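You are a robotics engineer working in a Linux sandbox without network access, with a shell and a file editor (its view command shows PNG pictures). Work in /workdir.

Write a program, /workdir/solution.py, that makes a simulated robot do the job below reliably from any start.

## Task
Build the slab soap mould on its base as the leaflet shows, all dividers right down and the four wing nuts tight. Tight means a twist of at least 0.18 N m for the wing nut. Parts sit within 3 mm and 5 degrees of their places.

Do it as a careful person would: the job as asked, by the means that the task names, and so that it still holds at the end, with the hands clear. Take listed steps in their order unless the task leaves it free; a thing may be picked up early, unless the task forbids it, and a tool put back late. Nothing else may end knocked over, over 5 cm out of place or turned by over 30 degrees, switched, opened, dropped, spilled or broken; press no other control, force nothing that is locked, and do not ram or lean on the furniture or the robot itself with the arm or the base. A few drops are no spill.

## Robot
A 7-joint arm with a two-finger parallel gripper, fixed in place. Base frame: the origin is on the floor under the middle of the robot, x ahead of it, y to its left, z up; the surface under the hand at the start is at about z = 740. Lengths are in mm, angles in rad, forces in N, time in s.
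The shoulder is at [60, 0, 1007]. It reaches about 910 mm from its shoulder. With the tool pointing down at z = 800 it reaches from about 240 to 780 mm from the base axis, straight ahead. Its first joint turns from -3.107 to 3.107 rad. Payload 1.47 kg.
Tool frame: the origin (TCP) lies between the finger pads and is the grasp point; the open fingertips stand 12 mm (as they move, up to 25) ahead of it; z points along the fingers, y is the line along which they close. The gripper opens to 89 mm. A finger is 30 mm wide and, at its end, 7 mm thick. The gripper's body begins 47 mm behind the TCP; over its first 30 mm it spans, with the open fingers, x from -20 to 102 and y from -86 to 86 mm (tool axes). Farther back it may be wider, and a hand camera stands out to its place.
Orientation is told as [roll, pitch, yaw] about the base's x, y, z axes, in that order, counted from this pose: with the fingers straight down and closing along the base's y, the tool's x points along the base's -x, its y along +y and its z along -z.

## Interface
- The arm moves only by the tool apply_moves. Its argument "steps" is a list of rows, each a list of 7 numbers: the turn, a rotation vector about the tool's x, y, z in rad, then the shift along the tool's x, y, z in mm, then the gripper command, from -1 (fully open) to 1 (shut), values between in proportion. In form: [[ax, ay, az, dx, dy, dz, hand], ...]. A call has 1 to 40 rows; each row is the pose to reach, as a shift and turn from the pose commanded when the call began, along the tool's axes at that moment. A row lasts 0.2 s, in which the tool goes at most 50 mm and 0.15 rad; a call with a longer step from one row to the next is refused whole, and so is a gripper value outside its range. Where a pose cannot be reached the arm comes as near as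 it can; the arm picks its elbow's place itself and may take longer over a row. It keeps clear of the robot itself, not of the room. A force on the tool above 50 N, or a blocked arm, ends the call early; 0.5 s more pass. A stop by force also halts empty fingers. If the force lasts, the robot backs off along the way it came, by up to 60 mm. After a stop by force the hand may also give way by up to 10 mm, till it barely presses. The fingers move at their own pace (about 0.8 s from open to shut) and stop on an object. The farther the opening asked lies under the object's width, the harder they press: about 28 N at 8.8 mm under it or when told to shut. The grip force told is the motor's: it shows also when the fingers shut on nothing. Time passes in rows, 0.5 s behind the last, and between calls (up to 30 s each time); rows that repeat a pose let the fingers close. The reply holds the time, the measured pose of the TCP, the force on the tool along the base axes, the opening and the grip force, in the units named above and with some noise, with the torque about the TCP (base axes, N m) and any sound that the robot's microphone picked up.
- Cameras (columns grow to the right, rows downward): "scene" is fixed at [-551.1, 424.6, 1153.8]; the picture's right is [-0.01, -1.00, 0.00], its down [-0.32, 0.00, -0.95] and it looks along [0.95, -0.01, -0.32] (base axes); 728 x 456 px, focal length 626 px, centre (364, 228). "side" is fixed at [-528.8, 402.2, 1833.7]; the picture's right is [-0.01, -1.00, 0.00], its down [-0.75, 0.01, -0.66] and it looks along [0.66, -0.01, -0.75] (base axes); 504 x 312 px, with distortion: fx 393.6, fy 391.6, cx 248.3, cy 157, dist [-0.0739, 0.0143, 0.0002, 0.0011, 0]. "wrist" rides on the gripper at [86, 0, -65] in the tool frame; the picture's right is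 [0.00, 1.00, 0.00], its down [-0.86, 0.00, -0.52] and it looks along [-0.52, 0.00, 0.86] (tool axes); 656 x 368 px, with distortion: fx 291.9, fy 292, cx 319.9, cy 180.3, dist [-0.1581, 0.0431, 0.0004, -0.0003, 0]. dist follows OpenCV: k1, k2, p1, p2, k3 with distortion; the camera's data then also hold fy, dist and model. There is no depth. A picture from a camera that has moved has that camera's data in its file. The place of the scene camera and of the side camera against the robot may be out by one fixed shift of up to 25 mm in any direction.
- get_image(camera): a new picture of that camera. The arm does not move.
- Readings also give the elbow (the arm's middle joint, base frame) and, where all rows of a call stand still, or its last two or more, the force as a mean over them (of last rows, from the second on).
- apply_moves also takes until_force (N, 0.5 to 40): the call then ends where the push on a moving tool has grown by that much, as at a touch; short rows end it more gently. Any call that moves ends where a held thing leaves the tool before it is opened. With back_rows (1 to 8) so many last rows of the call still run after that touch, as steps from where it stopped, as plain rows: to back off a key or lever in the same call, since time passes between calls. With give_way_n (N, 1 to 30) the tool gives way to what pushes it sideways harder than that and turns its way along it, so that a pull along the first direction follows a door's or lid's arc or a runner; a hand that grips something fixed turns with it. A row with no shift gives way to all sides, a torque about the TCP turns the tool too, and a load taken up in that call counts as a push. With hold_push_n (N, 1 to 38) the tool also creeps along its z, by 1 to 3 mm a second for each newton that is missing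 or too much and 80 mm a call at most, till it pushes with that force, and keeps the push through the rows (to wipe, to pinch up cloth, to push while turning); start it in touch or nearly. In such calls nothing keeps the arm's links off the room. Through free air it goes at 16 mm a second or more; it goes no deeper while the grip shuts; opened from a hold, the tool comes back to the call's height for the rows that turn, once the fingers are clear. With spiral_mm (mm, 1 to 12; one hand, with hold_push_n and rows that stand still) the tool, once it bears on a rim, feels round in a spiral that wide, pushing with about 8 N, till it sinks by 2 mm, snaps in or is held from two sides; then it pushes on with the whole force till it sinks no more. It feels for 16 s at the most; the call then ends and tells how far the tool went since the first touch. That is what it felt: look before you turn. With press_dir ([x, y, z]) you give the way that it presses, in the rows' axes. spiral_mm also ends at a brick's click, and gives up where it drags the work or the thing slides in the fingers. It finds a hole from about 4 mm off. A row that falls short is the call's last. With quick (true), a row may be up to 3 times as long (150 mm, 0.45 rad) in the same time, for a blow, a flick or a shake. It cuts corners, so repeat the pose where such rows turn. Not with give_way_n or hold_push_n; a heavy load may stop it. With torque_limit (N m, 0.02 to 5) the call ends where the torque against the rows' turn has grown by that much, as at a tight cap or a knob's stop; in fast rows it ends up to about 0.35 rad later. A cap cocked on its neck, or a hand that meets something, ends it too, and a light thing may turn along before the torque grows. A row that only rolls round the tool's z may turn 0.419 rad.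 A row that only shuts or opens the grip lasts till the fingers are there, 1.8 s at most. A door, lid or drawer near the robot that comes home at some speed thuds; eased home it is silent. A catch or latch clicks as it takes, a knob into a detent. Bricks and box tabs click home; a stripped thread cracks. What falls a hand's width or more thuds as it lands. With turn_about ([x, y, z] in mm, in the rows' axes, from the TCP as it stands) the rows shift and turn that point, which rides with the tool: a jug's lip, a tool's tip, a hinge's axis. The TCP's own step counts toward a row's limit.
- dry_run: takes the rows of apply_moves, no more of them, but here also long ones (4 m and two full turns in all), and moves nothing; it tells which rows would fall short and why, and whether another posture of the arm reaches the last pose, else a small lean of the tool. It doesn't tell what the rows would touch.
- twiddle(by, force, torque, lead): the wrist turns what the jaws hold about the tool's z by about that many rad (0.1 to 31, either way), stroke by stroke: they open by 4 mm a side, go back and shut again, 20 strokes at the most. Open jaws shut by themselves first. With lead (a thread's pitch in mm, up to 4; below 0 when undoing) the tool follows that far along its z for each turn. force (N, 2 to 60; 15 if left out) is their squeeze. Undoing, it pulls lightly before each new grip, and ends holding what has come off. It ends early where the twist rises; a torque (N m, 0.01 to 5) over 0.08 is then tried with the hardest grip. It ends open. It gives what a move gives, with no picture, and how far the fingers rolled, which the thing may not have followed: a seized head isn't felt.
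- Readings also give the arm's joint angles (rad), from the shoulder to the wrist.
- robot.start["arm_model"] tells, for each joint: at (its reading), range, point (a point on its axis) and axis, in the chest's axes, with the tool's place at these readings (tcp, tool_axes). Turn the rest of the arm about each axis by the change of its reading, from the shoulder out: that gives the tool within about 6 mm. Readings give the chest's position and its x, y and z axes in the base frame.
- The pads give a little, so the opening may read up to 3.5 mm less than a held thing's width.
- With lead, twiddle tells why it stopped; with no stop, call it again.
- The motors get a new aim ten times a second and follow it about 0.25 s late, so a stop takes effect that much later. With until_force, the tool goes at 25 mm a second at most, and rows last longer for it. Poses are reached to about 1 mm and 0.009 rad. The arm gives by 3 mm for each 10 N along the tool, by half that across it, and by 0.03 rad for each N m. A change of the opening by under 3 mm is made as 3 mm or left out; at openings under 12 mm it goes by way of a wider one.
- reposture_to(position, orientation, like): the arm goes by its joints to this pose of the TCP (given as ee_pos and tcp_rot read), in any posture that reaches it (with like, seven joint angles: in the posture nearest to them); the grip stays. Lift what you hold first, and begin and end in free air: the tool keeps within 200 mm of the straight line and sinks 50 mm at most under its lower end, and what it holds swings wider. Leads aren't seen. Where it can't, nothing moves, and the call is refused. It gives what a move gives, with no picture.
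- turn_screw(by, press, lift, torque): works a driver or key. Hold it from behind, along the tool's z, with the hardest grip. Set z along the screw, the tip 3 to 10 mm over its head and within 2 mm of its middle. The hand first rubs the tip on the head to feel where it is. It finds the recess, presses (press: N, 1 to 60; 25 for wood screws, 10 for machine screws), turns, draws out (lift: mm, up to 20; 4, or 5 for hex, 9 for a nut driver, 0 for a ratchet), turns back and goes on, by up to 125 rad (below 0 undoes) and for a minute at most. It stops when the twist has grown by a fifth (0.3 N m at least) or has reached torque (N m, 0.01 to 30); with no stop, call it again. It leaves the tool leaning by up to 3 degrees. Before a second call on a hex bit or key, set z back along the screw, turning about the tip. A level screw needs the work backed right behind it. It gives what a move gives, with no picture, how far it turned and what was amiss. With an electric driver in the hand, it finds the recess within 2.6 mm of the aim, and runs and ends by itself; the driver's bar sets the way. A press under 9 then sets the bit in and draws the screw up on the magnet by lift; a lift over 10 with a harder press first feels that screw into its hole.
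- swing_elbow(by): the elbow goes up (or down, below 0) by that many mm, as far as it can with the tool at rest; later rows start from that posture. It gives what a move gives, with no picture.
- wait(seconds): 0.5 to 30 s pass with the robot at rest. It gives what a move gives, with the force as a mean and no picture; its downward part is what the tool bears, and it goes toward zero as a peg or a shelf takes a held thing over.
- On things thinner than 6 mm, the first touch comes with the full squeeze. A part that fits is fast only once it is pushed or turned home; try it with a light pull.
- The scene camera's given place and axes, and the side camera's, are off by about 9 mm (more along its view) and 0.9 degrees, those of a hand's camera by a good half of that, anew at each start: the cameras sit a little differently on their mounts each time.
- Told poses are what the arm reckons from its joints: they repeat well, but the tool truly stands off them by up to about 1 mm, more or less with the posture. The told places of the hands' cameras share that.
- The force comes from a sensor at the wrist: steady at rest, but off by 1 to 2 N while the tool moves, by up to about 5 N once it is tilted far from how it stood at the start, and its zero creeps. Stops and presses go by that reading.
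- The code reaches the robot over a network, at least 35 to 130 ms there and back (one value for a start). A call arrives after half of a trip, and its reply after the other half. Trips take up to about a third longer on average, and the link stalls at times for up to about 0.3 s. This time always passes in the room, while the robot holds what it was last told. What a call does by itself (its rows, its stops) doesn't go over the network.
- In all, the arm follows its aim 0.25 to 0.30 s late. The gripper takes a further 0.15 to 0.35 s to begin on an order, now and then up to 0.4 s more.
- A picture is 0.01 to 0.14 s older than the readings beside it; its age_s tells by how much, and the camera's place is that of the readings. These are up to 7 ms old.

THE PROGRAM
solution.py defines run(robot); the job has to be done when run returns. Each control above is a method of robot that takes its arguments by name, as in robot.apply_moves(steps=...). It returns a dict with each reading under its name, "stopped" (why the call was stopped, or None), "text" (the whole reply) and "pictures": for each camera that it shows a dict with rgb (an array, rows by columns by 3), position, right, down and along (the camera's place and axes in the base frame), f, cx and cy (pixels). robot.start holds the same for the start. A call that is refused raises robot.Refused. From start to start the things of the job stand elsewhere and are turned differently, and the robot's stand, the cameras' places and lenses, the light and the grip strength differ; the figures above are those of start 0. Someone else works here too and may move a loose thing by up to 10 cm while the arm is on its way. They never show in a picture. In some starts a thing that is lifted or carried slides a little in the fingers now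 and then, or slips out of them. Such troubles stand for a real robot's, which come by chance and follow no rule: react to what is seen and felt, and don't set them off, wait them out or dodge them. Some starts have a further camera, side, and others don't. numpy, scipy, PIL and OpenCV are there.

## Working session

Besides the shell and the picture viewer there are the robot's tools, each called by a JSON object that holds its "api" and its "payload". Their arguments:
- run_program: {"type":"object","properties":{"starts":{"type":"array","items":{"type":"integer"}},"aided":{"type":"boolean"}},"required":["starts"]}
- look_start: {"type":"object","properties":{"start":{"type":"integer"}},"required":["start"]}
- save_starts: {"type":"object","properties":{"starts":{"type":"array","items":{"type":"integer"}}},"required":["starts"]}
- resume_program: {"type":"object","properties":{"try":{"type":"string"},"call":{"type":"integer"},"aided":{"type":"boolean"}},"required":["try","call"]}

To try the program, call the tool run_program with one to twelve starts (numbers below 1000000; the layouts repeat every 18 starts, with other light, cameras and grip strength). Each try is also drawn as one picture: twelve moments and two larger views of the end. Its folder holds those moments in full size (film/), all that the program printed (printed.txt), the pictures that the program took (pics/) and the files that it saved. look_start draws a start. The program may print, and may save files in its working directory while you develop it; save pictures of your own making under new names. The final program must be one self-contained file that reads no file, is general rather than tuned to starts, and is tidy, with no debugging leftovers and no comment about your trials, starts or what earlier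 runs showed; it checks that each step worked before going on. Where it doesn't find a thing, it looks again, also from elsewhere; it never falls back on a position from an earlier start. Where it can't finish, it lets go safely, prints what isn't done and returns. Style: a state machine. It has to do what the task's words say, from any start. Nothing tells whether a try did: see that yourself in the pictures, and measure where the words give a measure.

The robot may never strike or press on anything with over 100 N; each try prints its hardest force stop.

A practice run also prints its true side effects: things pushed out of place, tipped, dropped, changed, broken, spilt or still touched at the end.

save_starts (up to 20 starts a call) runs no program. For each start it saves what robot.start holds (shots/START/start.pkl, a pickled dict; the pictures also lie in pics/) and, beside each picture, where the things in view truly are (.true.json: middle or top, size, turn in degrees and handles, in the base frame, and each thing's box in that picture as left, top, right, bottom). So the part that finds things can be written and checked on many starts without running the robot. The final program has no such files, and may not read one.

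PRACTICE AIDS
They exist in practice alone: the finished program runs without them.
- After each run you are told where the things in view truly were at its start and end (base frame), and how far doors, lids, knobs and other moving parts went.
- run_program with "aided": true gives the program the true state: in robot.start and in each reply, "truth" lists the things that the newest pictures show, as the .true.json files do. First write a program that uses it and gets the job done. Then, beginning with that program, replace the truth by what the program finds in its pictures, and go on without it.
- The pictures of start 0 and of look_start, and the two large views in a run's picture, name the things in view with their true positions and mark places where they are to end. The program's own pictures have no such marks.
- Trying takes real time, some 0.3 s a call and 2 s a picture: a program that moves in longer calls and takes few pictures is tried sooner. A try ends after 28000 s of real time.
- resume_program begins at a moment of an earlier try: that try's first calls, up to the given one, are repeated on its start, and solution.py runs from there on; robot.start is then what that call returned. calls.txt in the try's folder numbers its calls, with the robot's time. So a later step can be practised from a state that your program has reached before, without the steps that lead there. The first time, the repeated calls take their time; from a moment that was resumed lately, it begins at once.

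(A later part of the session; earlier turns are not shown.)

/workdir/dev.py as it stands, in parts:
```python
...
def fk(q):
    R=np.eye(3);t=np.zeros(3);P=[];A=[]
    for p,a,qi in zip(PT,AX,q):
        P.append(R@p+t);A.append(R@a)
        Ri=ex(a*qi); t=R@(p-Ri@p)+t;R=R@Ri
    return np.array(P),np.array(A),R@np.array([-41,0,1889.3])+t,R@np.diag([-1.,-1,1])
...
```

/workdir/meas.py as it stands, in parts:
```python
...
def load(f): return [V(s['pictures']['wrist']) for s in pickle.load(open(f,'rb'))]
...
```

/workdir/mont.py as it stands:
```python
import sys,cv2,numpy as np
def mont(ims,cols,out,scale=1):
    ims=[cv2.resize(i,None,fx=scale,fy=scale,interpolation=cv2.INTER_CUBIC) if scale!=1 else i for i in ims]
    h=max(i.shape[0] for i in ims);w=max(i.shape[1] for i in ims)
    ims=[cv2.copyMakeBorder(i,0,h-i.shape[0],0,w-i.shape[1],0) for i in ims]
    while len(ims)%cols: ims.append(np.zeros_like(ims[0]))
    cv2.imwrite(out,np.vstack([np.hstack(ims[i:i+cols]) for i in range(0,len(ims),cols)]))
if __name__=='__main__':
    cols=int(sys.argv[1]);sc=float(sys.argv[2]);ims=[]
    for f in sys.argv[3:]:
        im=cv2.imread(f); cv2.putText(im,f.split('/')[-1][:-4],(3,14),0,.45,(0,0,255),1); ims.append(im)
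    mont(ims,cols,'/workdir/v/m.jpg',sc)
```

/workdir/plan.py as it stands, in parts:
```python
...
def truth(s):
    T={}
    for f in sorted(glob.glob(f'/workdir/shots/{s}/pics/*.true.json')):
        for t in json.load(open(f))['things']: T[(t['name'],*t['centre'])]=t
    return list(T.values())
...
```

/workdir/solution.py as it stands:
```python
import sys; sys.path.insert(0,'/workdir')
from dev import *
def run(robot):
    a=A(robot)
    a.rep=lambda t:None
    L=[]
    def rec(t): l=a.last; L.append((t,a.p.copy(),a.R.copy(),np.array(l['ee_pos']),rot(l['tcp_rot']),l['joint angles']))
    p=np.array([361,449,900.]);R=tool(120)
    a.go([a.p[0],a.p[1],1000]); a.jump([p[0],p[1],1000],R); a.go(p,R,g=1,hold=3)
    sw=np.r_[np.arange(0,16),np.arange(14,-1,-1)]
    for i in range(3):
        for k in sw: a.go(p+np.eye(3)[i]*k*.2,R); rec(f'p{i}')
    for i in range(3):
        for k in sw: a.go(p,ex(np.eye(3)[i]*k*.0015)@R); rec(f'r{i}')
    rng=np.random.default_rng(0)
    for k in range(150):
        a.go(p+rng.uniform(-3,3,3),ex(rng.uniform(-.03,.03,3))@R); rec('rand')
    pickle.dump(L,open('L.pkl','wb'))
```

View /workdir/v/scene1.jpg

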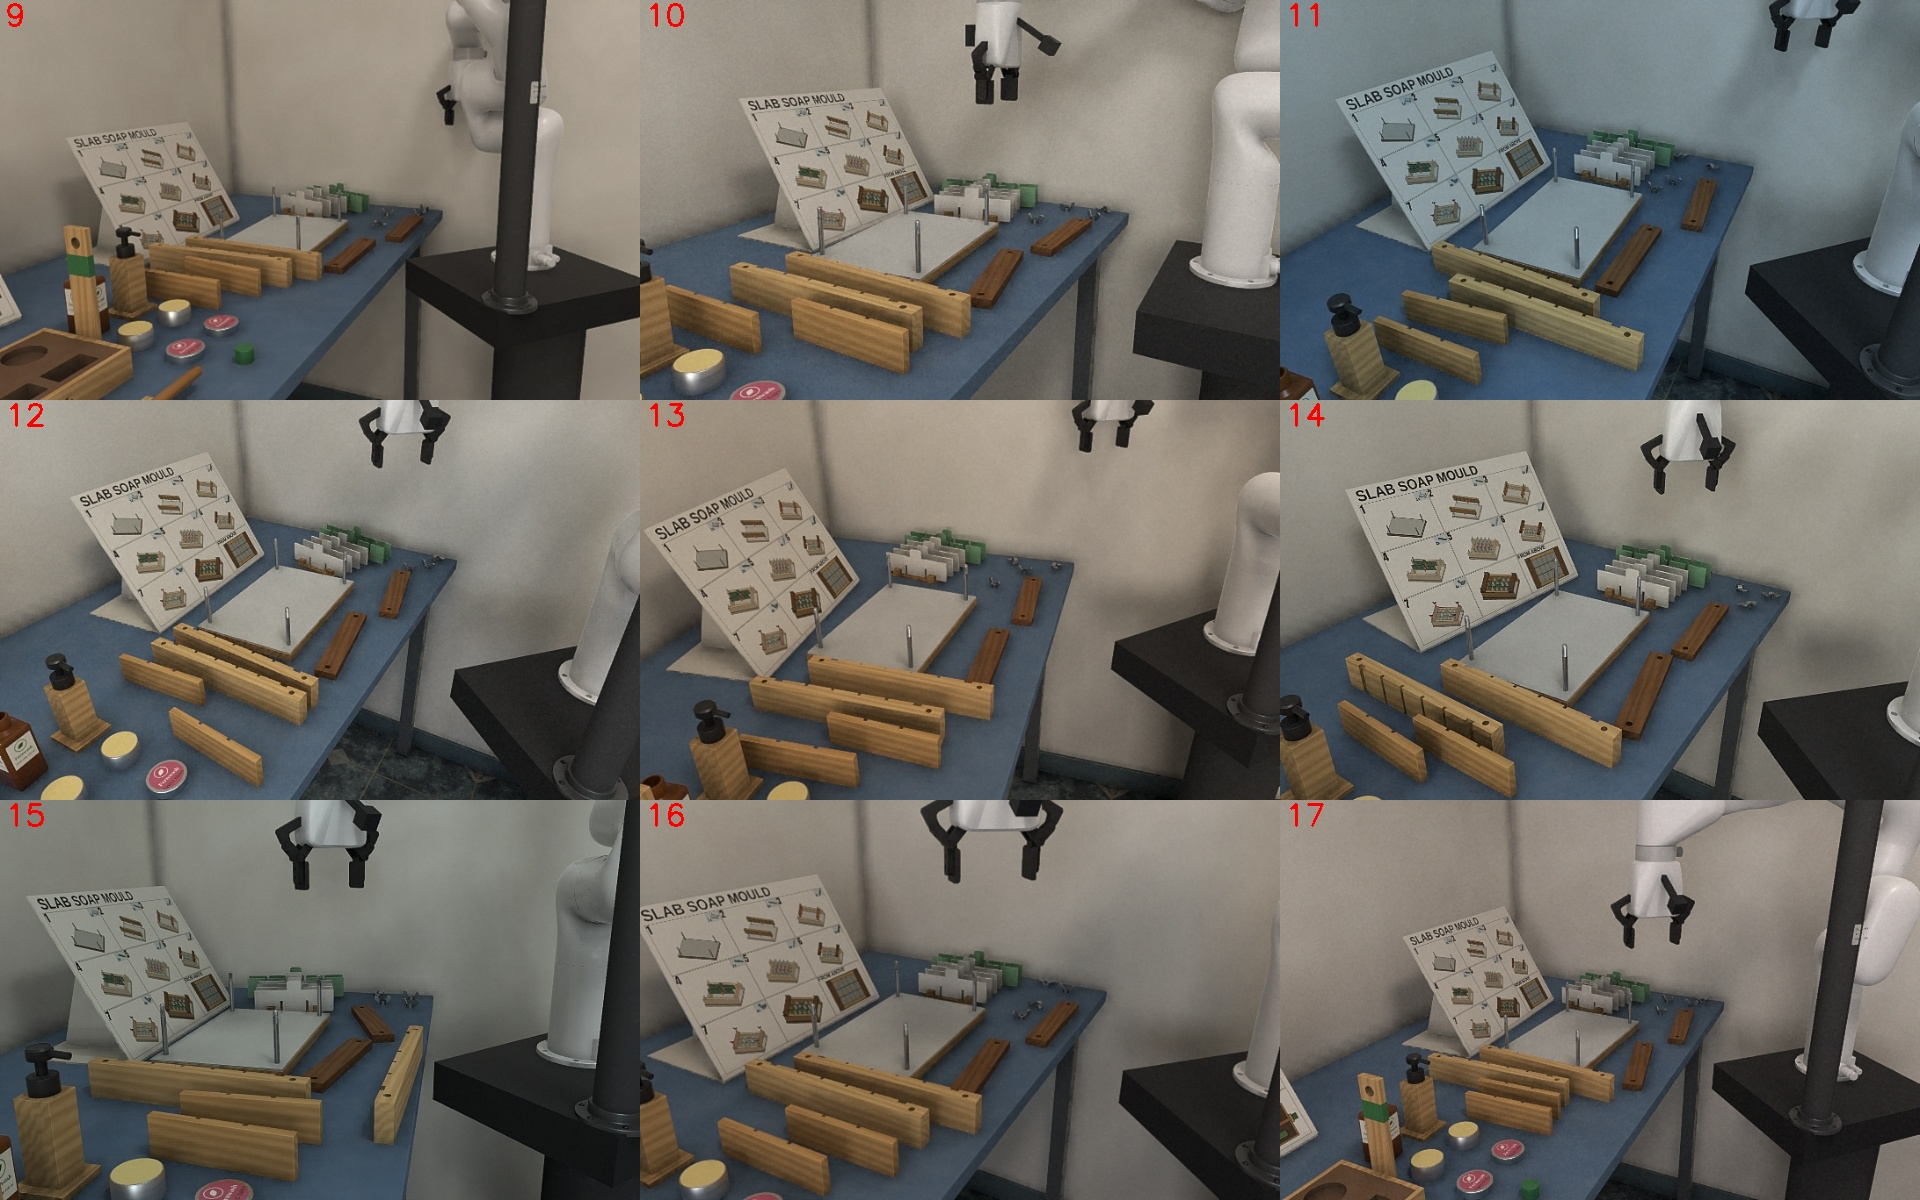

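```bash
mkdir -p /workdir/src; cd /workdir/src; cat > 00_head.py <<'E'
"""Builds the slab soap mould: boards, dividers, clamp bars and wing nuts.

Lengths are in mm and angles in rad. A pose is a 4 x 4 matrix in the robot's base frame.
A part's own frame has its origin in the middle of its underside, x along its length,
z up and, for the boards, the grooves on +y.
"""
import itertools
import math

import cv2
import numpy as np
from scipy import ndimage
from scipy.spatial.transform import Rotation

TABLE = 740.0
UP = np.array([0.0, 0.0, 1.0])


class Setback(Exception):
    """A step did not work; it may be tried again."""


E
cat > 10_geometry.py <<'E'
# ---------------------------------------------------------------- geometry

def spin(vector):
    """Rotation matrix of a rotation vector."""
    return cv2.Rodrigues(np.asarray(vector, float))[0]


def spin_of(matrix):
    """Rotation vector of a rotation matrix or of a pose."""
    return Rotation.from_matrix(matrix[..., :3, :3]).as_rotvec()


def pose(x=0.0, y=0.0, z=0.0, yaw=0.0, pitch=0.0, roll=0.0):
    out = np.eye(4)
    out[:3, :3] = spin([0, 0, yaw]) @ spin([0, pitch, 0]) @ spin([roll, 0, 0])
    out[:3, 3] = x, y, z
    return out


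def nudge(six):
    """Pose of a shift and a rotation vector."""
    out = np.eye(4)
    out[:3, :3] = spin(six[3:])
    out[:3, 3] = six[:3]
    return out


def inverse(frame):
    out = np.eye(4)
    out[:3, :3] = frame[:3, :3].T
    out[:3, 3] = -frame[:3, :3].T @ frame[:3, 3]
    return out


def place(frame, points):
    return np.asarray(points, float) @ frame[:3, :3].T + frame[:3, 3]


def lifted(frame, height):
    return pose(z=height) @ frame


def heading(frame):
    return math.atan2(frame[1, 0], frame[0, 0])


def wrap(angle, period=2 * math.pi):
    return (angle + period / 2) % period - period / 2


def apart(a, b):
    """Level distance between two poses."""
    return float(np.linalg.norm(a[:2, 3] - b[:2, 3]))


def unit(vectors):
    return vectors / np.maximum(np.linalg.norm(vectors, axis=-1, keepdims=True), 1e-9)


class Boxes:
    """A set of boxes: their poses, half sizes and a skin that is laid round each."""

    def __init__(self, frames, halves, skins=0.0):
        self.frames = np.asarray(frames, float).reshape(-1, 4, 4)
        self.halves = np.asarray(halves, float).reshape(-1, 3)
        self.skins = np.zeros(len(self.halves)) + skins

    @classmethod
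    def spanning(cls, *spans):
        """Boxes along the axes, each given as (x0, x1, y0, y1, z0, z1)."""
        spans = np.array(spans, float).reshape(-1, 3, 2)
        return cls([pose(*middle) for middle in spans.mean(2)], abs(np.diff(spans)) / 2)

    @classmethod
    def joined(cls, sets):
        sets = [cls([], []), *sets]
        return cls(*(np.concatenate([getattr(s, name) for s in sets])
                     for name in ("frames", "halves", "skins")))

    def at(self, frames):
        """The set as carried by one pose, or a copy of it for each of several poses."""
        frames = np.reshape(frames, (-1, 1, 4, 4))
        count = len(frames)
        return Boxes(frames @ self.frames, np.tile(self.halves, (count, 1)),
                     np.tile(self.skins, count))

    def grown(self, skin):
        return Boxes(self.frames, self.halves, self.skins + skin)

    def gaps(self, others, enough=80.0):
        """For each box, a lower bound of its distance from all the others."""
        out = np.full(len(self.halves), enough)
        local = np.einsum("mji,nmj->nmi", others.frames[:, :3, :3],
                          self.frames[:, None, :3, 3] - others.frames[None, :, :3, 3])
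        rough = np.linalg.norm(np.maximum(abs(local) - others.halves, 0), axis=2)
        rough -= (np.linalg.norm(self.halves, axis=1) + self.skins)[:, None] + others.skins
        i, j = np.nonzero(rough < enough)
        turn = np.einsum("kji,kjl->kil", self.frames[i, :3, :3], others.frames[j, :3, :3])
        mine = (abs(np.einsum("kil,kl->ki", turn, local[i, j])) - self.halves[i]
                - np.einsum("kil,kl->ki", abs(turn), others.halves[j]))
        theirs = (abs(local[i, j]) - others.halves[j]
                  - np.einsum("kil,ki->kl", abs(turn), self.halves[i]))
        gap = np.maximum(*(np.linalg.norm(np.maximum(g, 0), axis=1) + np.minimum(g.max(1), 0)
                           for g in (mine, theirs)))
        np.minimum.at(out, i, gap - self.skins[i] - others.skins[j])
        return out

    def hide(self, eye, points):
        """Which of the points a box hides from the eye."""
        turn = self.frames[:, :3, :3]
        start = np.einsum("mji,mj->mi", turn, eye - self.frames[:, :3, 3])
        way = np.einsum("mji,nj->nmi", turn, points - eye)
        way[abs(way) < 1e-9] = 1e-9
        reach = (self.halves + self.skins[:, None]) * np.sign(way)
        enter, leave = ((-reach - start) / way).max(2), ((reach - start) / way).min(2)
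        return ((enter < leave) & (enter < 1) & (leave > 0)).any(1)


E
cat > 20_kinematics.py <<'E'
# ---------------------------------------------------------------- the arm's build

FINGERS_DOWN = pose(pitch=math.pi)
CAMERA_IN_TOOL = np.array([[0, -0.8562, -0.5166, 86], [1, 0, 0, 0],
                           [0, -0.5166, 0.8562, -65], [0, 0, 0, 1.0]])
WIDEST = 88.8
JOINT_STEPS = np.array([[60, 0, 1007], [0, 0, 0], [0, 0, 293], [52.5, 0, 0],
                        [-77.5, 0, 342.5], [0, 0, 0], [-76, 0, 97]], float)
TOOL_ON_FLANGE = pose(z=149.8, yaw=math.pi)
SHOULDER = JOINT_STEPS[0]
LOWEST = np.array([-3.054, -2.024, -3.054, -0.052, -3.054, -1.658, -3.054])
HIGHEST = np.array([3.054, 2.059, 3.054, 3.159, 3.054, 3.106, 3.054])
SWINGS = (0.0, -0.35, 0.35, -0.8, 0.8)
# Balls that cover the links: link, middle in that link's frame, radius.
LINK_BALLS = [(2, (0, 0, -140), 70), (2, (10, 0, -60), 70), (3, (0, 0, 0), 92),
              (3, (-60, 0, 70), 70), (4, (0, 0, -200), 55), (4, (0, 0, -140), 55),
              (4, (0, 0, -75), 64), (5, (0, 0, 0), 72), (6, (0, 0, -95), 56),
              (6, (0, 0, -45), 50), (6, (0, 0, 5), 46)]


def links(joints):
    """Poses of the seven links and of the tool for each row of joint angles."""
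    joints = np.atleast_2d(joints)
    out = np.empty((len(joints), 8, 4, 4))
    frame = np.eye(4)
    for k in range(7):
        step = np.tile(np.eye(4), (len(joints), 1, 1))
        a, b = (2, 0) if k % 2 else (0, 1)
        step[:, a, a] = step[:, b, b] = np.cos(joints[:, k])
        step[:, b, a] = np.sin(joints[:, k])
        step[:, a, b] = -step[:, b, a]
        step[:, :3, 3] = JOINT_STEPS[k]
        out[:, k] = frame = frame @ step
    out[:, 7] = frame @ TOOL_ON_FLANGE
    return out


def solve_joints(tools, joints, rounds=25):
    """Joint angles for the tool poses, keeping the third joint; and which rows got there."""
    joints = np.array(joints, float)
    for _ in range(rounds):
        chain = links(joints)
        miss = np.c_[(tools[:, :3, 3] - chain[:, 7, :3, 3]) / 300,
                     spin_of(tools @ chain[:, 7].transpose(0, 2, 1))]
        axes = np.stack([chain[:, k, :3, 1 if k % 2 else 2] for k in range(7)], 1)
        arms = (chain[:, 7:, :3, 3] - chain[:, :7, :3, 3]) / 300
        slopes = np.concatenate([np.cross(axes, arms), axes], 2)
        slopes[:, 2] = 0
        normal = slopes @ slopes.transpose(0, 2, 1) + 1e-4 * np.eye(7)
        change = np.linalg.solve(normal, slopes @ miss[..., None])[..., 0]
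        joints += change / np.maximum(1, abs(change).max(1, keepdims=True) / 0.4)
        joints[:, 3] = np.maximum(joints[:, 3], 0.5)
    joints[:, 4::2] = wrap(joints[:, 4::2])
    inside = (joints > LOWEST + 0.12) & (joints < HIGHEST - 0.12)
    return joints, inside.all(1) & (np.linalg.norm(miss, axis=1) < 1e-3) & (joints[:, 3] > 0.6)


def postures(tools, swing):
    """Elbow-up joint angles for the tool poses with the third joint at swing."""
    tools = np.reshape(tools, (-1, 4, 4))
    wrist = tools[:, :3, 3] - 247 * tools[:, :3, 2] - SHOULDER
    bearing = np.arctan2(wrist[:, 1], wrist[:, 0])
    seed = np.tile([0, 0.3, 0, 1.6, 0, 1.2, 0.0], (len(tools), 1))
    seed[:, 2] = swing
    seed[:, 0] = bearing - 0.7 * seed[:, 2]
    seed[:, 6] = bearing - np.arctan2(tools[:, 1, 1], tools[:, 0, 1]) - math.pi / 2
    return solve_joints(tools, seed)


def tip_reach(opening):
    """How far the fingertips stand ahead of the TCP."""
    return math.sqrt(55 ** 2 - (35.5 - (WIDEST - opening) / 2) ** 2) - 30.0


def finger_boxes(opening):
    tip, half = tip_reach(opening), opening / 2
    spans = []
    for side in (-1, 1):
        spans += [(-15, 15, side * half, side * (half + 6.5), tip - 11, tip),
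                  (-15, 15, side * half, side * (half + 12.5), tip - 45, tip - 11),
                  (-15, 15, side * half, side * (half + 28), tip - 65, tip - 45)]
    return Boxes.spanning(*spans)


def hand_boxes(opening):
    wide = 50 + 36 * opening / WIDEST
    body = Boxes.spanning((-20, 20, -wide, wide, -90, -40), (-36, 36, -50, 50, -140, -50),
                          (-54, -36, -25, 25, -120, -78), (68, 110, -22, 22, -102, -58),
                          (30, 80, -12, 12, -135, -85))
    return Boxes.joined([finger_boxes(opening), body])


def clearance(joints, hand, obstacles):
    """Least gap between the arm, with the given boxes on its tool, and the obstacles."""
    chain = links(joints)
    count = len(chain)
    balls = np.stack([chain[:, link] @ pose(*middle) for link, middle, _ in LINK_BALLS], 1)
    radii = np.tile([ball[2] for ball in LINK_BALLS], count)
    arm = Boxes(balls, np.zeros((len(radii), 3)), radii)
    return np.minimum(arm.gaps(obstacles).reshape(count, -1).min(1),
                      hand.at(chain[:, 7]).gaps(obstacles).reshape(count, -1).min(1))


E
cd ..; cat > build.py <<'E'
import sys,glob
def source(): return ''.join(open(f).read() for f in sorted(glob.glob('/workdir/src/[0-9]*.py'))).rstrip()+'\n'
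if __name__=='__main__':
    s=source(); open('/workdir/lib.py','w').write(s)
    if len(sys.argv)>1 and sys.argv[1]!='lib':
        if sys.argv[1]=='final': open('/workdir/solution.py','w').write(s)
        else: open('/workdir/solution.py','w').write(s+'\n\n'+open('/workdir/devtools.py').read()+'\n\n'+open(sys.argv[1]).read())
E
python3 build.py lib; python3 - <<'E'
import sys; sys.path.insert(0,'/workdir')
from lib import *
import dev,time
q=np.array([1.,.3,.2,1.5,.1,1.2,-1]); print(dev.fk(q)[2:], links(q)[0,7])
for r in (250,400,600,690,700,710,715,720):
  for z in (780,900):
    T=np.array([pose(60+r*.7071,r*.7071,z,yaw=y)@FINGERS_DOWN for y in np.radians(np.arange(0,360,15))])
    t=time.time(); out=[postures(T,s) for s in SWINGS]; print(r,z,[o[1].sum() for o in out],np.any([o[1] for o in out],0).sum(),round(time.time()-t,2),out[0][0][0].round(2),out[3][0][0].round(2))
E
```

```text
(array([ 264.588,  562.228, 1040.937]), array([[-0.545,  0.834, -0.085],
       [ 0.812,  0.55 ,  0.193],
       [ 0.208,  0.036, -0.977]])) [[  -0.545    0.834   -0.085  264.588]
 [   0.812    0.55     0.193  562.228]
 [   0.208    0.036   -0.977 1040.937]
 [   0.       0.       0.       1.   ]]
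250 780 [np.int64(0), np.int64(0), np.int64(0), np.int64(0), np.int64(0)] 0 0.09 [ 0.79 -0.43  0.    3.21  0.02  0.12 -2.36] [ 1.05 -0.4  -0.8   3.15 -1.32  0.09 -1.54]
250 900 [np.int64(0), np.int64(0), np.int64(0), np.int64(0), np.int64(0)] 0 0.09 [ 0.79 -1.14  0.    3.13 -0.    0.84 -2.34] [ 1.43 -1.92 -0.8   3.3  -1.28  1.45 -1.64]
400 780 [np.int64(23), np.int64(23), np.int64(22), np.int64(22), np.int64(22)] 23 0.09 [ 0.78  0.12  0.    2.55  0.02  0.42 -2.37] [ 1.64  0.14 -0.8   2.6  -0.06  0.33 -2.29]
400 900 [np.int64(23), np.int64(22), np.int64(22), np.int64(22), np.int64(22)] 24 0.08 [ 0.78 -0.23  0.    2.53  0.    0.71 -2.35] [ 1.64 -0.38 -0.8   2.57 -0.63  0.72 -1.89]
600 780 [np.int64(23), np.int64(22), np.int64(22), np.int64(22), np.int64(22)] 24 0.08 [ 0.78  0.75  0.    1.48  0.01  1.03 -2.36] [ 1.45  0.87 -0.8   1.61  0.56  0.94 -2.75]
600 900 [np.int64(23), np.int64(22), np.int64(22), np.int64(23), np.int64(23)] 24 0.07 [ 0.78  0.52  0.    1.53  0.    1.13 -2.36] [ 1.47  0.6  -0.8   1.63  0.33  1.03 -2.63]Traceback (most recent call last):
  File "<stdin>", line 8, in <module>
  File "/workdir/lib.py", line 207, in postures
    return solve_joints(tools, seed)
  File "/workdir/lib.py", line 184, in solve_joints
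    spin_of(tools @ chain[:, 7].transpose(0, 2, 1))]
    ~~~~~~~^^^^^^^^^^^^^^^^^^^^^^^^^^^^^^^^^^^^^^^^
  File "/workdir/lib.py", line 32, in spin_of
    return Rotation.from_matrix(matrix[..., :3, :3]).as_rotvec()
           ~~~~~~~~~~~~~~~~~~~~^^^^^^^^^^^^^^^^^^^^^
  File "scipy/spatial/transform/_rotation.pyx", line 1143, in scipy.spatial.transform._rotation.Rotation.from_matrix
ValueError: Non-positive determinant (left-handed or null coordinate frame) in rotation matrix 0: [[123058.525  90665.016 292129.606]
 [109581.532  80737.303 260138.653]
 [175188.669 129074.024 415882.457]].
```

```bash
cd /workdir; sed -i 's/spin_of(tools @ chain\[:, 7\].transpose(0, 2, 1))\]/spin_of(tools[:, :3, :3] @ chain[:, 7, :3, :3].transpose(0, 2, 1))]/' src/20_kinematics.py; python3 build.py lib; python3 - <<'E'
import sys; sys.path.insert(0,'/workdir')
from lib import *
import dev,time
for r in (220,250,300,400,600,690,700,710,715,720):
  for z in (780,900):
    T=np.array([pose(60+r*.7071,r*.7071,z,yaw=y)@FINGERS_DOWN for y in np.radians(np.arange(0,360,15))])
    t=time.time(); out=[postures(T,s) for s in SWINGS]; print(r,z,[int(o[1].sum()) for o in out],np.any([o[1] for o in out],0).sum(),round(time.time()-t,2),out[0][0][0].round(2),out[3][0][0].round(2))
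E
```

```text
220 780 [0, 0, 0, 0, 0] 0 0.07 [ 0.79 -0.47  0.    3.12  0.    0.49 -2.36] [ 1.33 -0.57 -0.8   3.08 -0.74  0.62 -1.89]
220 900 [23, 23, 23, 22, 22] 24 0.07 [ 0.79 -0.9   0.    2.93  0.    1.11 -2.36] [ 1.68 -1.25 -0.8   2.87 -0.76  1.45 -1.66]
250 780 [23, 22, 22, 22, 22] 24 0.07 [ 0.79 -0.33  0.    3.02 -0.    0.45 -2.36] [ 1.41 -0.42 -0.8   2.99 -0.61  0.53 -1.95]
250 900 [23, 23, 23, 22, 22] 24 0.07 [ 0.79 -0.74  0.    2.86  0.    1.02 -2.36] [ 1.65 -1.03 -0.8   2.81 -0.7   1.28 -1.74]
300 780 [23, 22, 22, 23, 23] 24 0.06 [ 0.79 -0.15  0.    2.85 -0.    0.44 -2.36] [ 1.51 -0.2  -0.8   2.84 -0.33  0.46 -2.13]
300 900 [23, 22, 22, 23, 23] 24 0.07 [ 0.79 -0.51  0.    2.72  0.    0.93 -2.36] [ 1.62 -0.72 -0.8   2.69 -0.57  1.08 -1.89]
400 780 [23, 22, 22, 23, 23] 24 0.07 [ 0.79  0.14  0.    2.51  0.    0.5  -2.36] [ 1.62  0.2  -0.8   2.5   0.29  0.52 -2.57]
400 900 [23, 23, 23, 22, 22] 23 0.06 [ 0.79 -0.14  0.    2.4   0.    0.88 -2.36] [ 1.6  -0.21 -0.8   2.4  -0.19  0.9  -2.21]
600 780 [23, 22, 22, 22, 22] 24 0.06 [ 0.79  0.66  0.    1.66  0.    0.81 -2.36] [ 1.41  0.86 -0.8   1.62  0.72  0.97 -2.78]
600 900 [23, 22, 22, 23, 23] 24 0.07 [ 0.79  0.5   0.    1.57  0.    1.08 -2.36] [ 1.39  0.64 -0.8   1.55  0.49  1.16 -2.65]
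690 780 [23, 22, 22, 23, 23] 24 0.06 [ 0.79  1.    0.    1.06  0.    1.08 -2.36] [ 1.18  1.16 -0.8   1.02  0.77  1.23 -2.66]
690 900 [23, 22, 22, 23, 23] 24 0.07 [ 0.79  0.9   0.    0.89  0.    1.35 -2.36] [ 1.12  1.03 -0.8   0.86  0.67  1.45 -2.6 ]
700 780 [23, 22, 22, 23, 23] 24 0.07 [ 0.79  1.06  0.    0.95  0.    1.13 -2.36] [ 1.14  1.21 -0.8   0.91  0.78  1.27 -2.64]
700 900 [23, 22, 22, 23, 23] 24 0.07 [ 0.79  0.99  0.    0.74  0.    1.41 -2.36] [ 1.06  1.1  -0.8   0.71  0.7   1.51 -2.57]
710 780 [23, 22, 22, 23, 23] 24 0.07 [ 0.79  1.13  0.    0.83  0.    1.18 -2.36] [ 1.09  1.26 -0.8   0.78  0.79  1.31 -2.61]
710 900 [0, 0, 0, 0, 0] 0 0.06 [ 0.79  1.15  0.    0.5   0.    1.54 -2.36] [ 0.94  1.22 -0.8   0.5   0.74  1.62 -2.5 ]
715 780 [23, 22, 22, 23, 23] 24 0.07 [ 0.79  1.18  0.    0.74  0.    1.22 -2.36] [ 1.05  1.3  -0.8   0.7   0.79  1.34 -2.58]
715 900 [0, 0, 0, 0, 0] 0 0.07 [ 0.79  0.94  0.    0.79  0.    1.41 -2.36] [ 0.89  1.27 -0.8   0.5   0.76  1.67 -2.46]
720 780 [23, 22, 22, 0, 0] 23 0.07 [ 0.79  1.23  0.    0.64  0.    1.27 -2.36] [ 1.01  1.34 -0.8   0.59  0.79  1.38 -2.55]
720 900 [0, 0, 0, 0, 0] 0 0.07 [ 0.79  1.35  0.    0.5   0.    1.71 -2.36] [ 1.08  1.08 -0.8   0.72  0.71  1.53 -2.57]
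```

```bash
cd /workdir/src; cat > 30_parts.py <<'E'
# ---------------------------------------------------------------- the parts

# Weights of red, green and blue under which a part's top outshines what lies round it.
PALE = (0.34, 0.33, 0.33)
WOOD = (0.7, 0.0, -0.7)
DARK_WOOD = (1.2, -1.4, -0.3)
GREEN = (-1.0, 2.0, -1.0)

PLATE = 21.5
STUD_TOP = 103.0
STUDS = [(x, y) for y in (-90.0, 90.0) for x in (-134.0, 134.0)]
CROSS_GROOVES = (-66.0, -22.0, 22.0, 66.0)
LONG_GROOVES = (-27.0, 27.0)
END_GROOVE = 114.0


class Kind:
    """A kind of part: its solid and points along the rims of its top faces.

    A rim is (outline, height, drop): the face lies to the left of the outline, and the
    wall under it is drop deep.
    """

    def __init__(self, name, size, tint, spans, rims, spacing=4.0):
        self.name, self.size, self.tint = name, np.array(size, float), np.array(tint)
        self.solid = Boxes.spanning(*spans)
        points, inward, drops = [], [], []
        for outline, height, drop in rims:
            corners = np.c_[np.array(outline, float), np.full(len(outline), height)]
            for a, b in zip(corners, np.roll(corners, -1, 0)):
                length = np.linalg.norm(b - a)
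                count = max(round(length / spacing), 2 if length > 3.5 else 1)
                margin = min(1.5, length * 0.4) if count > 1 else length / 2
                for along in np.linspace(margin, length - margin, count):
                    points.append(a + (b - a) * along / length)
                    inward.append(np.cross(UP, b - a) / length)
                    drops.append(drop)
        self.points, self.inward, self.drops = map(np.array, (points, inward, drops))


def oblong(x0, x1, width):
    return [(x0, -width / 2), (x1, -width / 2), (x1, width / 2), (x0, width / 2)]


def hole(x, diameter):
    angles = -np.arange(12) * math.pi / 6
    return np.c_[np.cos(angles), np.sin(angles)] * diameter / 2 / math.cos(math.pi / 12) + (x, 0)


def board_kind(name, length, thick, grooves, depth, holes):
    outline = oblong(-length / 2, length / 2, thick)
    for x, width in sorted(grooves, reverse=True):
        outline[-1:-1] = [(x + width / 2, thick / 2), (x + width / 2, thick / 2 - depth),
                          (x - width / 2, thick / 2 - depth), (x - width / 2, thick / 2)]
    rims = [(outline, 50, 50)] + [(hole(x, 9), 50, 50) for x in holes]
    solid = [(-length / 2, length / 2, -thick / 2, thick / 2, 0, 50)]
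    return Kind(name, (length, thick, 50), WOOD, solid, rims)


def divider_kind(name, length, tab, slots, tint):
    cuts = sorted([-length / 2, length / 2, -tab / 2, tab / 2]
                  + [x + side for x in slots for side in (-2.5, 2.5)])
    rims = [(oblong(a, b, 4), 46, 46) for a, b in zip(cuts[::2], cuts[1::2])]
    rims.append((oblong(-tab / 2, tab / 2, 4), 66, 20))
    solid = [(-length / 2, length / 2, -2, 2, 0, 46), (-tab / 2, tab / 2, -2, 2, 46, 66)]
    return Kind(name, (length, 4, 66), tint, solid, rims, spacing=3.0)


BASE = Kind("base", (314, 210, PLATE), PALE,
            [(-158, 158, -106, 106, 0, PLATE)]
            + [(x - 4, x + 4, y - 4, y + 4, PLATE, STUD_TOP) for x, y in STUDS],
            [(oblong(-157, 157, 210), PLATE, PLATE)], spacing=6.0)
SIDE = board_kind("side board", 308, 22,
                  [(x, 5) for x in CROSS_GROOVES] + [(-END_GROOVE, 13), (END_GROOVE, 13)],
                  5, (-134, 134))
END = board_kind("end board", 166, 12, [(x, 5) for x in LONG_GROOVES], 4, ())
LONG = divider_kind("long divider", 222, 26, CROSS_GROOVES, GREEN)
CROSS = divider_kind("cross divider", 166, 30, (), PALE)
BAR = Kind("clamp bar", (210, 40, 15), DARK_WOOD, [(-105, 105, -20, 20, 0, 15)],
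           [(oblong(-105, 105, 40), 15, 15), (hole(-90, 10), 15, 15), (hole(90, 10), 15, 15)])
NUT = Kind("wing nut", (39, 16, 20), PALE,
           [(-8, 8, -8, 8, 0, 10), (-19.5, 19.5, -2, 2, 2, 20)], [])


class Part:
    """One part and where it is."""

    def __init__(self, kind, frame):
        self.kind, self.frame = kind, frame

    @property
    def solid(self):
        return self.kind.solid.at(self.frame)


E
cat > 40_camera.py <<'E'
# ---------------------------------------------------------------- pictures

class Lens:
    """What is learnt about a camera: how it truly sits, and its white balance."""

    def __init__(self):
        self.mount = np.eye(4)
        self.gain = np.ones(3, np.float32)


class View:
    """A picture with its camera; for the wrist camera also the hand that is in it."""

    def __init__(self, picture, lens, tool=None, opening=WIDEST):
        self.rgb, self.lens, self.tool = picture["rgb"], lens, tool
        axes = np.array([picture["right"], picture["down"], picture["along"]]).T
        self.told = nudge(np.r_[picture["position"], spin_of(axes)])
        self.focal = np.array([picture["f"], picture.get("fy", picture["f"])])
        self.centre = np.array([picture["cx"], picture["cy"]]) - 0.5
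        self.dist = np.array(picture.get("dist", np.zeros(5)), float)
        self.size = np.array(self.rgb.shape[1::-1])
        self.jitter = np.eye(4)
        self.hand = Boxes([], []) if tool is None else finger_boxes(opening).at(tool).grown(2.5)

    @property
    def frame(self):
        return self.told @ self.lens.mount @ self.jitter

    @property
    def eye(self):
        return self.frame[:3, 3]

    @property
    def light(self):
        """The picture in linear light."""
        return (self.rgb.astype(np.float32) / 160) ** 2 * self.lens.gain

    def tinted(self, tint):
        return self.light @ np.float32(tint)

    def project(self, points):
        """Pixels of the points; far outside the picture for those beyond the lens's field."""
        local = place(inverse(self.frame), points)
        x, y = np.moveaxis(local[..., :2] / np.maximum(local[..., 2:], 1e-3), -1, 0)
        r = x * x + y * y
        k1, k2, p1, p2, k3 = self.dist
        bend = 1 + r * (k1 + r * (k2 + r * k3))
        out = np.stack([x * bend + 2 * p1 * x * y + p2 * (r + 2 * x * x),
                        y * bend + 2 * p2 * x * y + p1 * (r + 2 * y * y)], -1)
        return np.where(r[..., None] < 3, out * self.focal + self.centre, -1e3)

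    def shows(self, pixels, border=3):
        return ((pixels > border) & (pixels < self.size - 1 - border)).all(-1)

    def cover(self, boxes):
        """Mask of the pixels that the boxes cover."""
        mask = np.zeros(self.rgb.shape[:2], np.uint8)
        signs = np.array([s for s in itertools.product((-1, 0, 1), repeat=3) if any(s)])
        for frame, half, skin in zip(boxes.frames, boxes.halves, boxes.skins):
            pixels = self.project(place(frame, signs * (half + skin)))
            pixels = pixels[pixels[:, 0] != -1e3]
            if len(pixels) > 2:
                cv2.fillConvexPoly(mask, cv2.convexHull(np.int32(np.round(pixels))), 1)
        return mask > 0

    def at(self, image, points, hidden=None):
        """Values of an image of this view at a grid of points; NaN where it shows none."""
        blind = self.cover(self.hand) if hidden is None else self.cover(self.hand) | hidden
        image = image.astype(np.float32)
        image[blind] = np.nan
        pixels = self.project(points).astype(np.float32)
        return cv2.remap(image, pixels, None, cv2.INTER_LINEAR,
                         borderMode=cv2.BORDER_CONSTANT, borderValue=(np.nan,) * 4)


class Edges:
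    """The rims of a part in one view, and the picture's slopes across them."""

    STEP = 0.25

    def __init__(self, part, view, others, reach):
        kind, frame = part.kind, part.frame
        points, inward = place(frame, kind.points), kind.inward @ frame[:3, :3].T
        pixels = view.project(points)
        moves = np.stack([view.project(points + 0.05 * axis) - pixels for axis in np.eye(3)], -1)
        moves /= 0.05
        along = unit(np.einsum("nij,nj->ni", moves, np.cross(inward, frame[:3, 2])))
        across = np.c_[-along[:, 1], along[:, 0]]
        pull = np.einsum("ni,nij->nj", across, moves)
        sign = np.sign((pull * inward).sum(1))[:, None]
        across, pull = across * sign, pull * sign
        wall = -(pull @ frame[:3, 2]) * kind.drops
        clear = view.shows(pixels, reach + 2) & ~((wall < -0.4) & (wall > -3))
        clear &= ~Boxes.joined([others.grown(1.2), part.solid.grown(-0.3), view.hand]).hide(
            view.eye, points)
        self.count = int(clear.sum())
        points, pixels, along, across, pull = (
            a[clear] for a in (points, pixels, along, across, pull))
        self.offsets = np.arange(-reach, reach + 0.01, self.STEP)
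        self.slopes = self._slopes(view.tinted(kind.tint), pixels, along, across, reach)
        local = pull @ frame[:3, :3]
        self.by_part = np.c_[local, np.cross(kind.points[clear], local)]
        local = pull @ view.frame[:3, :3]
        self.by_camera = -np.c_[local, np.cross(place(inverse(view.frame), points), local)]

    def _slopes(self, image, pixels, along, across, reach):
        if not self.count:
            return np.zeros((0, len(self.offsets)))
        offsets = np.arange(-reach - 2, reach + 2.01, self.STEP)
        lines = pixels[:, None] + offsets[:, None] * across[:, None]
        profile = sum(cv2.remap(image, np.float32(lines + k * along[:, None]), None,
                                cv2.INTER_CUBIC) for k in (-0.8, 0, 0.8)) / 3
        return ndimage.gaussian_filter1d(profile, 2.6, order=1)[:, 8:-8] / self.STEP

    def support(self, changes):
        """How well the picture bears out each of some small changes of the part's pose."""
        index = np.round((changes @ self.by_part.T - self.offsets[0]) / self.STEP).astype(int)
        inside = (index >= 0) & (index < len(self.offsets))
        strength = np.tanh(self.slopes / 0.12)
        return (strength[np.arange(self.count), index * inside] * inside).sum(1)

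    def found(self, near):
        """Offsets in pixels of the strongest edges near the rims, and which are real."""
        slopes, rows = self.slopes, np.arange(self.count)
        peaks = (slopes[:, 1:-1] >= slopes[:, :-2]) & (slopes[:, 1:-1] > slopes[:, 2:])
        worth = peaks * slopes[:, 1:-1] * np.exp(-0.5 * (self.offsets[1:-1] / near) ** 2)
        best = worth.argmax(1) + 1
        a, b, c = (slopes[rows, best + k] for k in (-1, 0, 1))
        fine = np.clip((a - c) / (2 * np.minimum(a - 2 * b + c, -1e-9)), -1, 1)
        return self.offsets[best] + fine * self.STEP, (b > 0.02) & (worth.max(1) > 0)


def robust_solve(design, wanted, spread, so_far, tolerance):
    """Least squares that lets outliers go, with a prior of the given spread on the total."""
    change = np.zeros(len(spread))
    for k in range(8):
        scale = tolerance * max(1, 3 - k)
        weights = 1 / (1 + ((wanted - design @ change) / scale) ** 2) ** 2 / tolerance ** 2
        normal = design.T @ (design * weights[:, None]) + np.diag(spread ** -2.0)
        change = np.linalg.solve(normal, design.T @ (weights * wanted) - so_far / spread ** 2)
    return change, np.sqrt(np.diag(np.linalg.inv(normal)))


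def on_table(shift, turn):
    """Spread of a pose for a part that rests on something level."""
    return np.array([shift, shift, 1e-3, 1e-6, 1e-6, turn])


def fit(part, views, others, spread):
    """Moves the part onto its edges in the views, by up to about twice the spread.

    Returns the share of its rims that the pictures bear out, and the doubt that is left.
    """
    length = part.kind.size[0] / 2
    reaches = spread * [1, 1, 1, length, length, length]
    nearest = min(np.linalg.norm(view.eye - part.frame[:3, 3]) for view in views)
    scale = views[0].focal[0] / max(nearest - part.kind.size[2], 70)
    axes = [np.zeros(1)] * 6
    for k in np.argsort(-reaches)[:3]:
        axes[k] = np.linspace(-2, 2, 2 * min(int(1.4 * reaches[k] * scale), 10) + 1) * spread[k]
        axes[k] -= axes[k].mean()
    changes = np.array(list(itertools.product(*axes)))
    reach = min(math.ceil(3.5 * reaches.max() * scale) + 2, 40)
    support = sum(Edges(part, view, others, reach).support(changes) for view in views)
    total = changes[np.argmax(support - 0.5 * ((changes / spread) ** 2).sum(1))]
    part.frame = part.frame @ nudge(total)
    for near in (3.0, 2.0, 1.2, 1.2):
        edges = [Edges(part, view, others, 5) for view in views]
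        offsets, real = map(np.concatenate, zip(*(e.found(near) for e in edges)))
        design = np.concatenate([e.by_part for e in edges])[real]
        change, doubt = robust_solve(design, offsets[real], spread, total, near / 3)
        part.frame, total = part.frame @ nudge(change), total + change
    borne_out = (abs(offsets[real] - design @ change) < 0.8).sum()
    return borne_out / max(len(offsets), 25), doubt


def calibrate(parts, views, nears):
    """Fits the parts and the way the wrist camera truly sits on the hand, all at once."""
    lens = views[0].lens
    spread = np.r_[[8, 8, 12, 0.015, 0.015, 0.015],
                   np.tile([20, 20, 0.4, 1e-6, 1e-6, 0.1], len(parts)),
                   np.tile([0.2, 0.2, 0.2, 4e-4, 4e-4, 4e-4], len(views))]
    total = np.zeros(len(spread))
    for near in nears:
        rows, wanted = [], []
        for (i, part), (j, view) in itertools.product(enumerate(parts), enumerate(views)):
            others = Boxes.joined(p.solid for p in parts if p is not part)
            edges = Edges(part, view, others, math.ceil(2 * near) + 1)
            offsets, real = edges.found(near)
            block = np.zeros((edges.count, len(spread) // 6, 6))
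            block[:, 0] = block[:, 1 + len(parts) + j] = edges.by_camera
            block[:, 1 + i] = edges.by_part
            rows.append(block.reshape(-1, len(spread))[real])
            wanted.append(offsets[real])
        design, wanted = np.concatenate(rows), np.concatenate(wanted)
        change, _ = robust_solve(design, wanted, spread, total, near / 3)
        total += change
        steps = [nudge(six) for six in change.reshape(-1, 6)]
        lens.mount = lens.mount @ steps[0]
        for part, step in zip(parts, steps[1:]):
            part.frame = part.frame @ step
        for view, step in zip(views, steps[1 + len(parts):]):
            view.jitter = view.jitter @ step
    return float(np.median(abs(wanted - design @ change)))


E
cd ..; python3 build.py lib; cat > t1.py <<'E'
from lib import *
import pickle,time
from plan import truth
np.set_printoptions(precision=3,suppress=True,linewidth=170)
KINDS={'mould base':BASE,'side board':SIDE,'end board':END,'long divider':LONG,'cross divider':CROSS,'clamp bar':BAR}
def parts_of(T):
    return [Part(KINDS[t['name']],pose(*t['centre'][:2],t['foot_top_z'][0],np.radians(t['yaw']+90*(t['name']=='clamp bar')))) for t in T if t['name'] in KINDS]
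def loadv(f,lens):
    out=[]
    for s in pickle.load(open(f,'rb')):
        v=View(s['pictures']['wrist'],lens); out.append(View(s['pictures']['wrist'],lens,v.told@inverse(CAMERA_IN_TOOL)))
    return out
if __name__=='__main__':
    lens=Lens(); V=loadv('runs/004_start0/shots.pkl',lens); P=parts_of(truth(0))
    t=time.time(); print(calibrate(P[:1],V[:9],(8,5,3,2,1.2)),lens.mount[:3,3],np.degrees(spin_of(lens.mount)),P[0].frame[:3,3],time.time()-t)
    for p in P:
        f=p.frame; t=time.time(); r=fit(p,V[:22],Boxes.joined(q.solid for q in P if q is not p),on_table(1.5,.015)); d=inverse(f)@p.frame
        print(p.kind.name,round(r[0],2),r[1][[0,1,5]],d[:3,3],round(np.degrees(heading(d)),2),round(time.time()-t,2))
    t=time.time(); print(calibrate(P,V[:22],(2,1.2,1.2)),lens.mount[:3,3],np.degrees(spin_of(lens.mount)),[round(p.frame[2,3],2) for p in P],time.time()-t)
    for p in P:
        out=[]
        for i,v in enumerate(V[:22]):
            q=Part(p.kind,p.frame@pose(2,-2,0,.02)); r=fit(q,[v],Boxes.joined(q.solid for q in P if q is not p),on_table(2,.02)); d=inverse(p.frame)@q.frame
            if r[0]>.5 and r[1][0]<.4: out.append(f'{i}:{r[0]:.2f}({d[0,3]:.2f},{d[1,3]:.2f},{1000*heading(d):.1f})')
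        print(p.kind.name,' '.join(out))
E
python3 t1.py
```

```text
0.05620932230057986 [ 0.507 -3.854 14.168] [-0.569  0.507 -0.12 ] [360.571 448.51  740.418] 0.4001905918121338
base 0.97 [0.02  0.015 0.   ] [0.002 0.027 0.   ] -0.0 0.94
side board 0.95 [0.024 0.01  0.   ] [0.835 0.217 0.001] 0.19 1.01
end board 0.84 [0.056 0.021 0.   ] [ 0.335 -0.429  0.   ] -0.14 0.79
clamp bar 0.91 [0.039 0.019 0.   ] [-0.158 -0.543  0.   ] 0.04 0.89
side board 0.98 [0.025 0.011 0.   ] [-0.002  0.449  0.001] 0.5 1.01
end board 0.81 [0.083 0.041 0.001] [ 0.21  -0.453 -0.   ] 0.44 0.78
clamp bar 0.93 [0.035 0.017 0.   ] [-0.445  0.612  0.   ] 0.12 0.87
long divider 0.76 [0.054 0.018 0.   ] [-0.628 -0.562  0.   ] 0.2 0.92
long divider 0.75 [0.058 0.02  0.   ] [-0.59   0.033  0.   ] 0.2 0.89
cross divider 0.83 [0.061 0.013 0.   ] [-0.237 -0.666  0.   ] 0.18 0.9
cross divider 0.93 [0.064 0.014 0.   ] [-0.428 -0.202  0.   ] 0.2 0.9
cross divider 0.91 [0.059 0.015 0.   ] [ 0.062 -0.344  0.   ] 0.2 0.89
cross divider 0.9 [0.068 0.016 0.   ] [-0.111  0.224  0.   ] 0.18 0.88
0.12694169458396537 [ 0.642 -3.813 14.172] [-0.565  0.478 -0.083] [np.float64(740.47), np.float64(740.39), np.float64(740.11), np.float64(739.92), np.float64(740.41), np.float64(739.77), np.float64(739.95), np.float64(745.87), np.float64(746.0), np.float64(745.92), np.float64(745.97), np.float64(745.95), np.float64(745.95)] 7.02001690864563
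base 0:1.00(0.10,0.01,0.3) 1:1.00(-0.23,-0.17,-0.5) 2:1.00(-0.37,0.00,0.2) 3:1.00(0.08,-0.01,0.3) 4:1.00(-0.07,0.02,0.1) 5:1.00(0.02,-0.07,0.5) 6:1.00(-0.00,0.03,0.5) 7:1.00(0.03,-0.01,0.0) 8:1.00(0.03,0.02,0.0) 9:1.00(-0.02,-0.20,-1.5) 10:0.77(-0.03,-0.16,-1.4) 11:1.00(0.16,-0.14,-2.1) 12:1.00(0.12,-0.08,-2.2) 13:0.92(0.05,0.04,-0.6) 14:0.64(0.17,-2.04,-3.3) 16:0.76(2.95,-0.19,2.1) 19:1.00(-0.06,-0.01,0.9) 20:1.00(-0.03,0.18,0.2) 21:1.00(-0.09,-0.12,0.4)
side board 0:1.00(0.02,-0.02,-0.3) 1:1.00(-0.10,-0.02,-0.6) 3:1.00(0.11,-0.09,-1.5) 4:0.99(-0.01,-0.08,-0.9) 5:1.00(-0.10,-0.03,-0.4) 6:1.00(0.00,0.02,-0.4) 7:1.00(-0.04,-0.03,-0.2) 9:1.00(0.01,0.01,0.3) 10:1.00(0.01,0.01,0.0) 11:1.00(-0.00,-0.01,0.3) 12:0.99(0.03,-0.03,-0.0) 13:1.00(0.02,-0.04,0.4) 14:1.00(0.02,-0.01,0.2) 21:1.00(0.14,-0.32,6.8)
end board 0:0.99(0.06,0.17,-1.7) 3:0.95(-0.16,-0.07,-4.8) 4:0.98(-0.17,0.18,-0.6) 5:0.99(-0.30,0.15,6.2) 6:1.00(-0.02,-0.16,-0.4) 7:0.96(0.11,0.05,-0.2) 9:0.80(-0.43,0.16,8.2) 10:0.92(-0.27,-0.01,-0.6) 11:0.86(0.16,0.35,2.7) 12:0.61(-0.57,0.26,7.3) 14:0.60(0.14,-0.09,5.5)
clamp bar 1:1.00(-0.02,-0.00,2.4) 2:0.99(-0.05,-0.02,1.3) 3:0.97(-0.07,0.05,-0.1) 4:0.94(0.07,-0.09,-0.2) 5:0.98(-0.19,-0.07,-0.5) 6:1.00(-0.13,0.04,-2.6) 8:1.00(-0.00,-0.07,-0.2) 9:0.98(0.05,0.05,0.1) 10:0.97(-0.12,0.27,2.4) 11:0.98(0.30,-0.09,1.2) 12:0.98(0.13,-0.13,-0.4) 13:0.96(0.33,0.02,1.2) 14:0.97(0.17,0.40,1.3) 15:0.98(-0.35,-0.05,2.1) 21:0.58(0.15,0.14,-0.4)
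side board 0:1.00(-0.02,-0.03,0.3) 1:1.00(-0.10,-0.15,-1.3) 3:1.00(0.10,-0.04,0.1) 4:1.00(-0.03,0.02,1.0) 5:1.00(-0.01,0.02,0.7) 6:1.00(0.06,0.02,0.0) 7:1.00(0.01,-0.01,-0.3) 9:1.00(-0.01,-0.00,-0.0) 10:1.00(0.01,-0.01,-0.2) 11:0.99(-0.03,-0.02,0.1) 12:1.00(0.00,0.03,-0.1) 13:1.00(0.01,0.05,-0.4) 14:1.00(0.01,-0.01,-0.1)
end board 0:1.00(0.08,0.01,-3.1) 9:0.67(0.34,-0.08,2.6) 10:0.95(0.31,-0.17,3.5) 12:0.57(-0.05,-0.01,0.7)
clamp bar 1:0.99(-0.01,-0.35,1.3) 2:0.94(0.05,-1.06,11.5) 4:0.98(-0.11,0.06,-0.2) 5:0.94(0.77,0.01,1.8) 6:0.95(0.27,0.28,-0.2) 8:0.95(0.00,-0.46,5.3) 15:1.00(0.01,0.01,-0.1) 16:0.99(0.03,-0.01,-0.0) 17:0.99(-0.02,0.22,3.2) 18:1.00(-0.04,0.09,2.3) 21:0.96(0.09,0.00,-0.7)
long divider 0:0.81(-0.06,-0.86,11.5) 5:0.69(1.24,0.24,8.0) 6:0.65(0.09,0.05,0.9) 17:0.72(1.01,0.17,1.0) 18:0.80(0.25,-0.00,-0.9) 19:0.81(0.05,0.02,-0.1) 20:0.82(-0.43,-0.01,0.9) 21:0.90(0.04,-0.01,-0.6)
long divider 1:0.54(-0.27,-1.38,1.1) 5:0.51(1.67,-0.43,8.8) 6:0.88(0.22,0.36,0.1) 17:0.58(0.46,-0.22,2.1) 18:0.79(0.62,-0.05,-0.9) 19:0.87(0.27,0.00,0.2) 20:0.87(-0.68,0.04,0.7) 21:0.84(-1.50,0.00,-0.2)
cross divider 0:0.82(-0.34,0.04,0.8) 3:0.93(-0.04,-0.05,1.7) 5:0.80(1.85,0.11,-1.8) 6:0.72(1.74,-0.06,-0.6) 7:0.82(0.17,-0.04,1.5) 16:1.00(0.08,0.08,1.4) 17:0.87(0.03,-0.00,-0.4) 18:0.96(0.10,0.02,-0.6) 19:0.94(-0.08,0.04,-0.3) 20:0.97(0.15,-0.02,0.0) 21:0.93(-0.06,0.06,-1.3)
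cross divider 0:0.94(-0.37,0.08,1.3) 2:0.69(-0.75,0.45,18.5) 5:0.93(0.14,0.00,1.7) 6:0.94(-0.01,-0.03,-0.4) 7:0.98(0.09,-0.12,3.8) 16:1.00(0.03,-0.04,-0.5) 17:0.89(0.94,-0.03,1.3) 18:0.98(0.08,-0.01,-0.5) 19:0.93(-0.11,0.02,-0.0) 20:0.94(0.05,0.01,-0.1) 21:0.93(0.07,0.01,-1.3)
cross divider 0:0.92(-0.12,0.02,1.0) 5:0.92(0.28,0.09,0.9) 6:0.94(0.58,0.01,-1.0) 17:0.94(0.05,-0.01,0.8) 18:0.97(0.01,0.02,0.8) 19:0.94(-0.00,-0.09,-0.6) 20:0.94(0.29,0.01,-0.7) 21:0.94(-0.01,0.02,-1.4)
cross divider 5:0.91(0.13,0.03,4.0) 6:0.96(1.12,-0.00,-0.9) 17:0.92(1.54,0.06,-0.1) 18:0.95(0.22,0.00,0.1) 19:0.95(0.00,-0.01,0.3) 20:0.92(0.05,-0.01,-0.2) 21:0.95(-0.03,0.01,-0.6)
```

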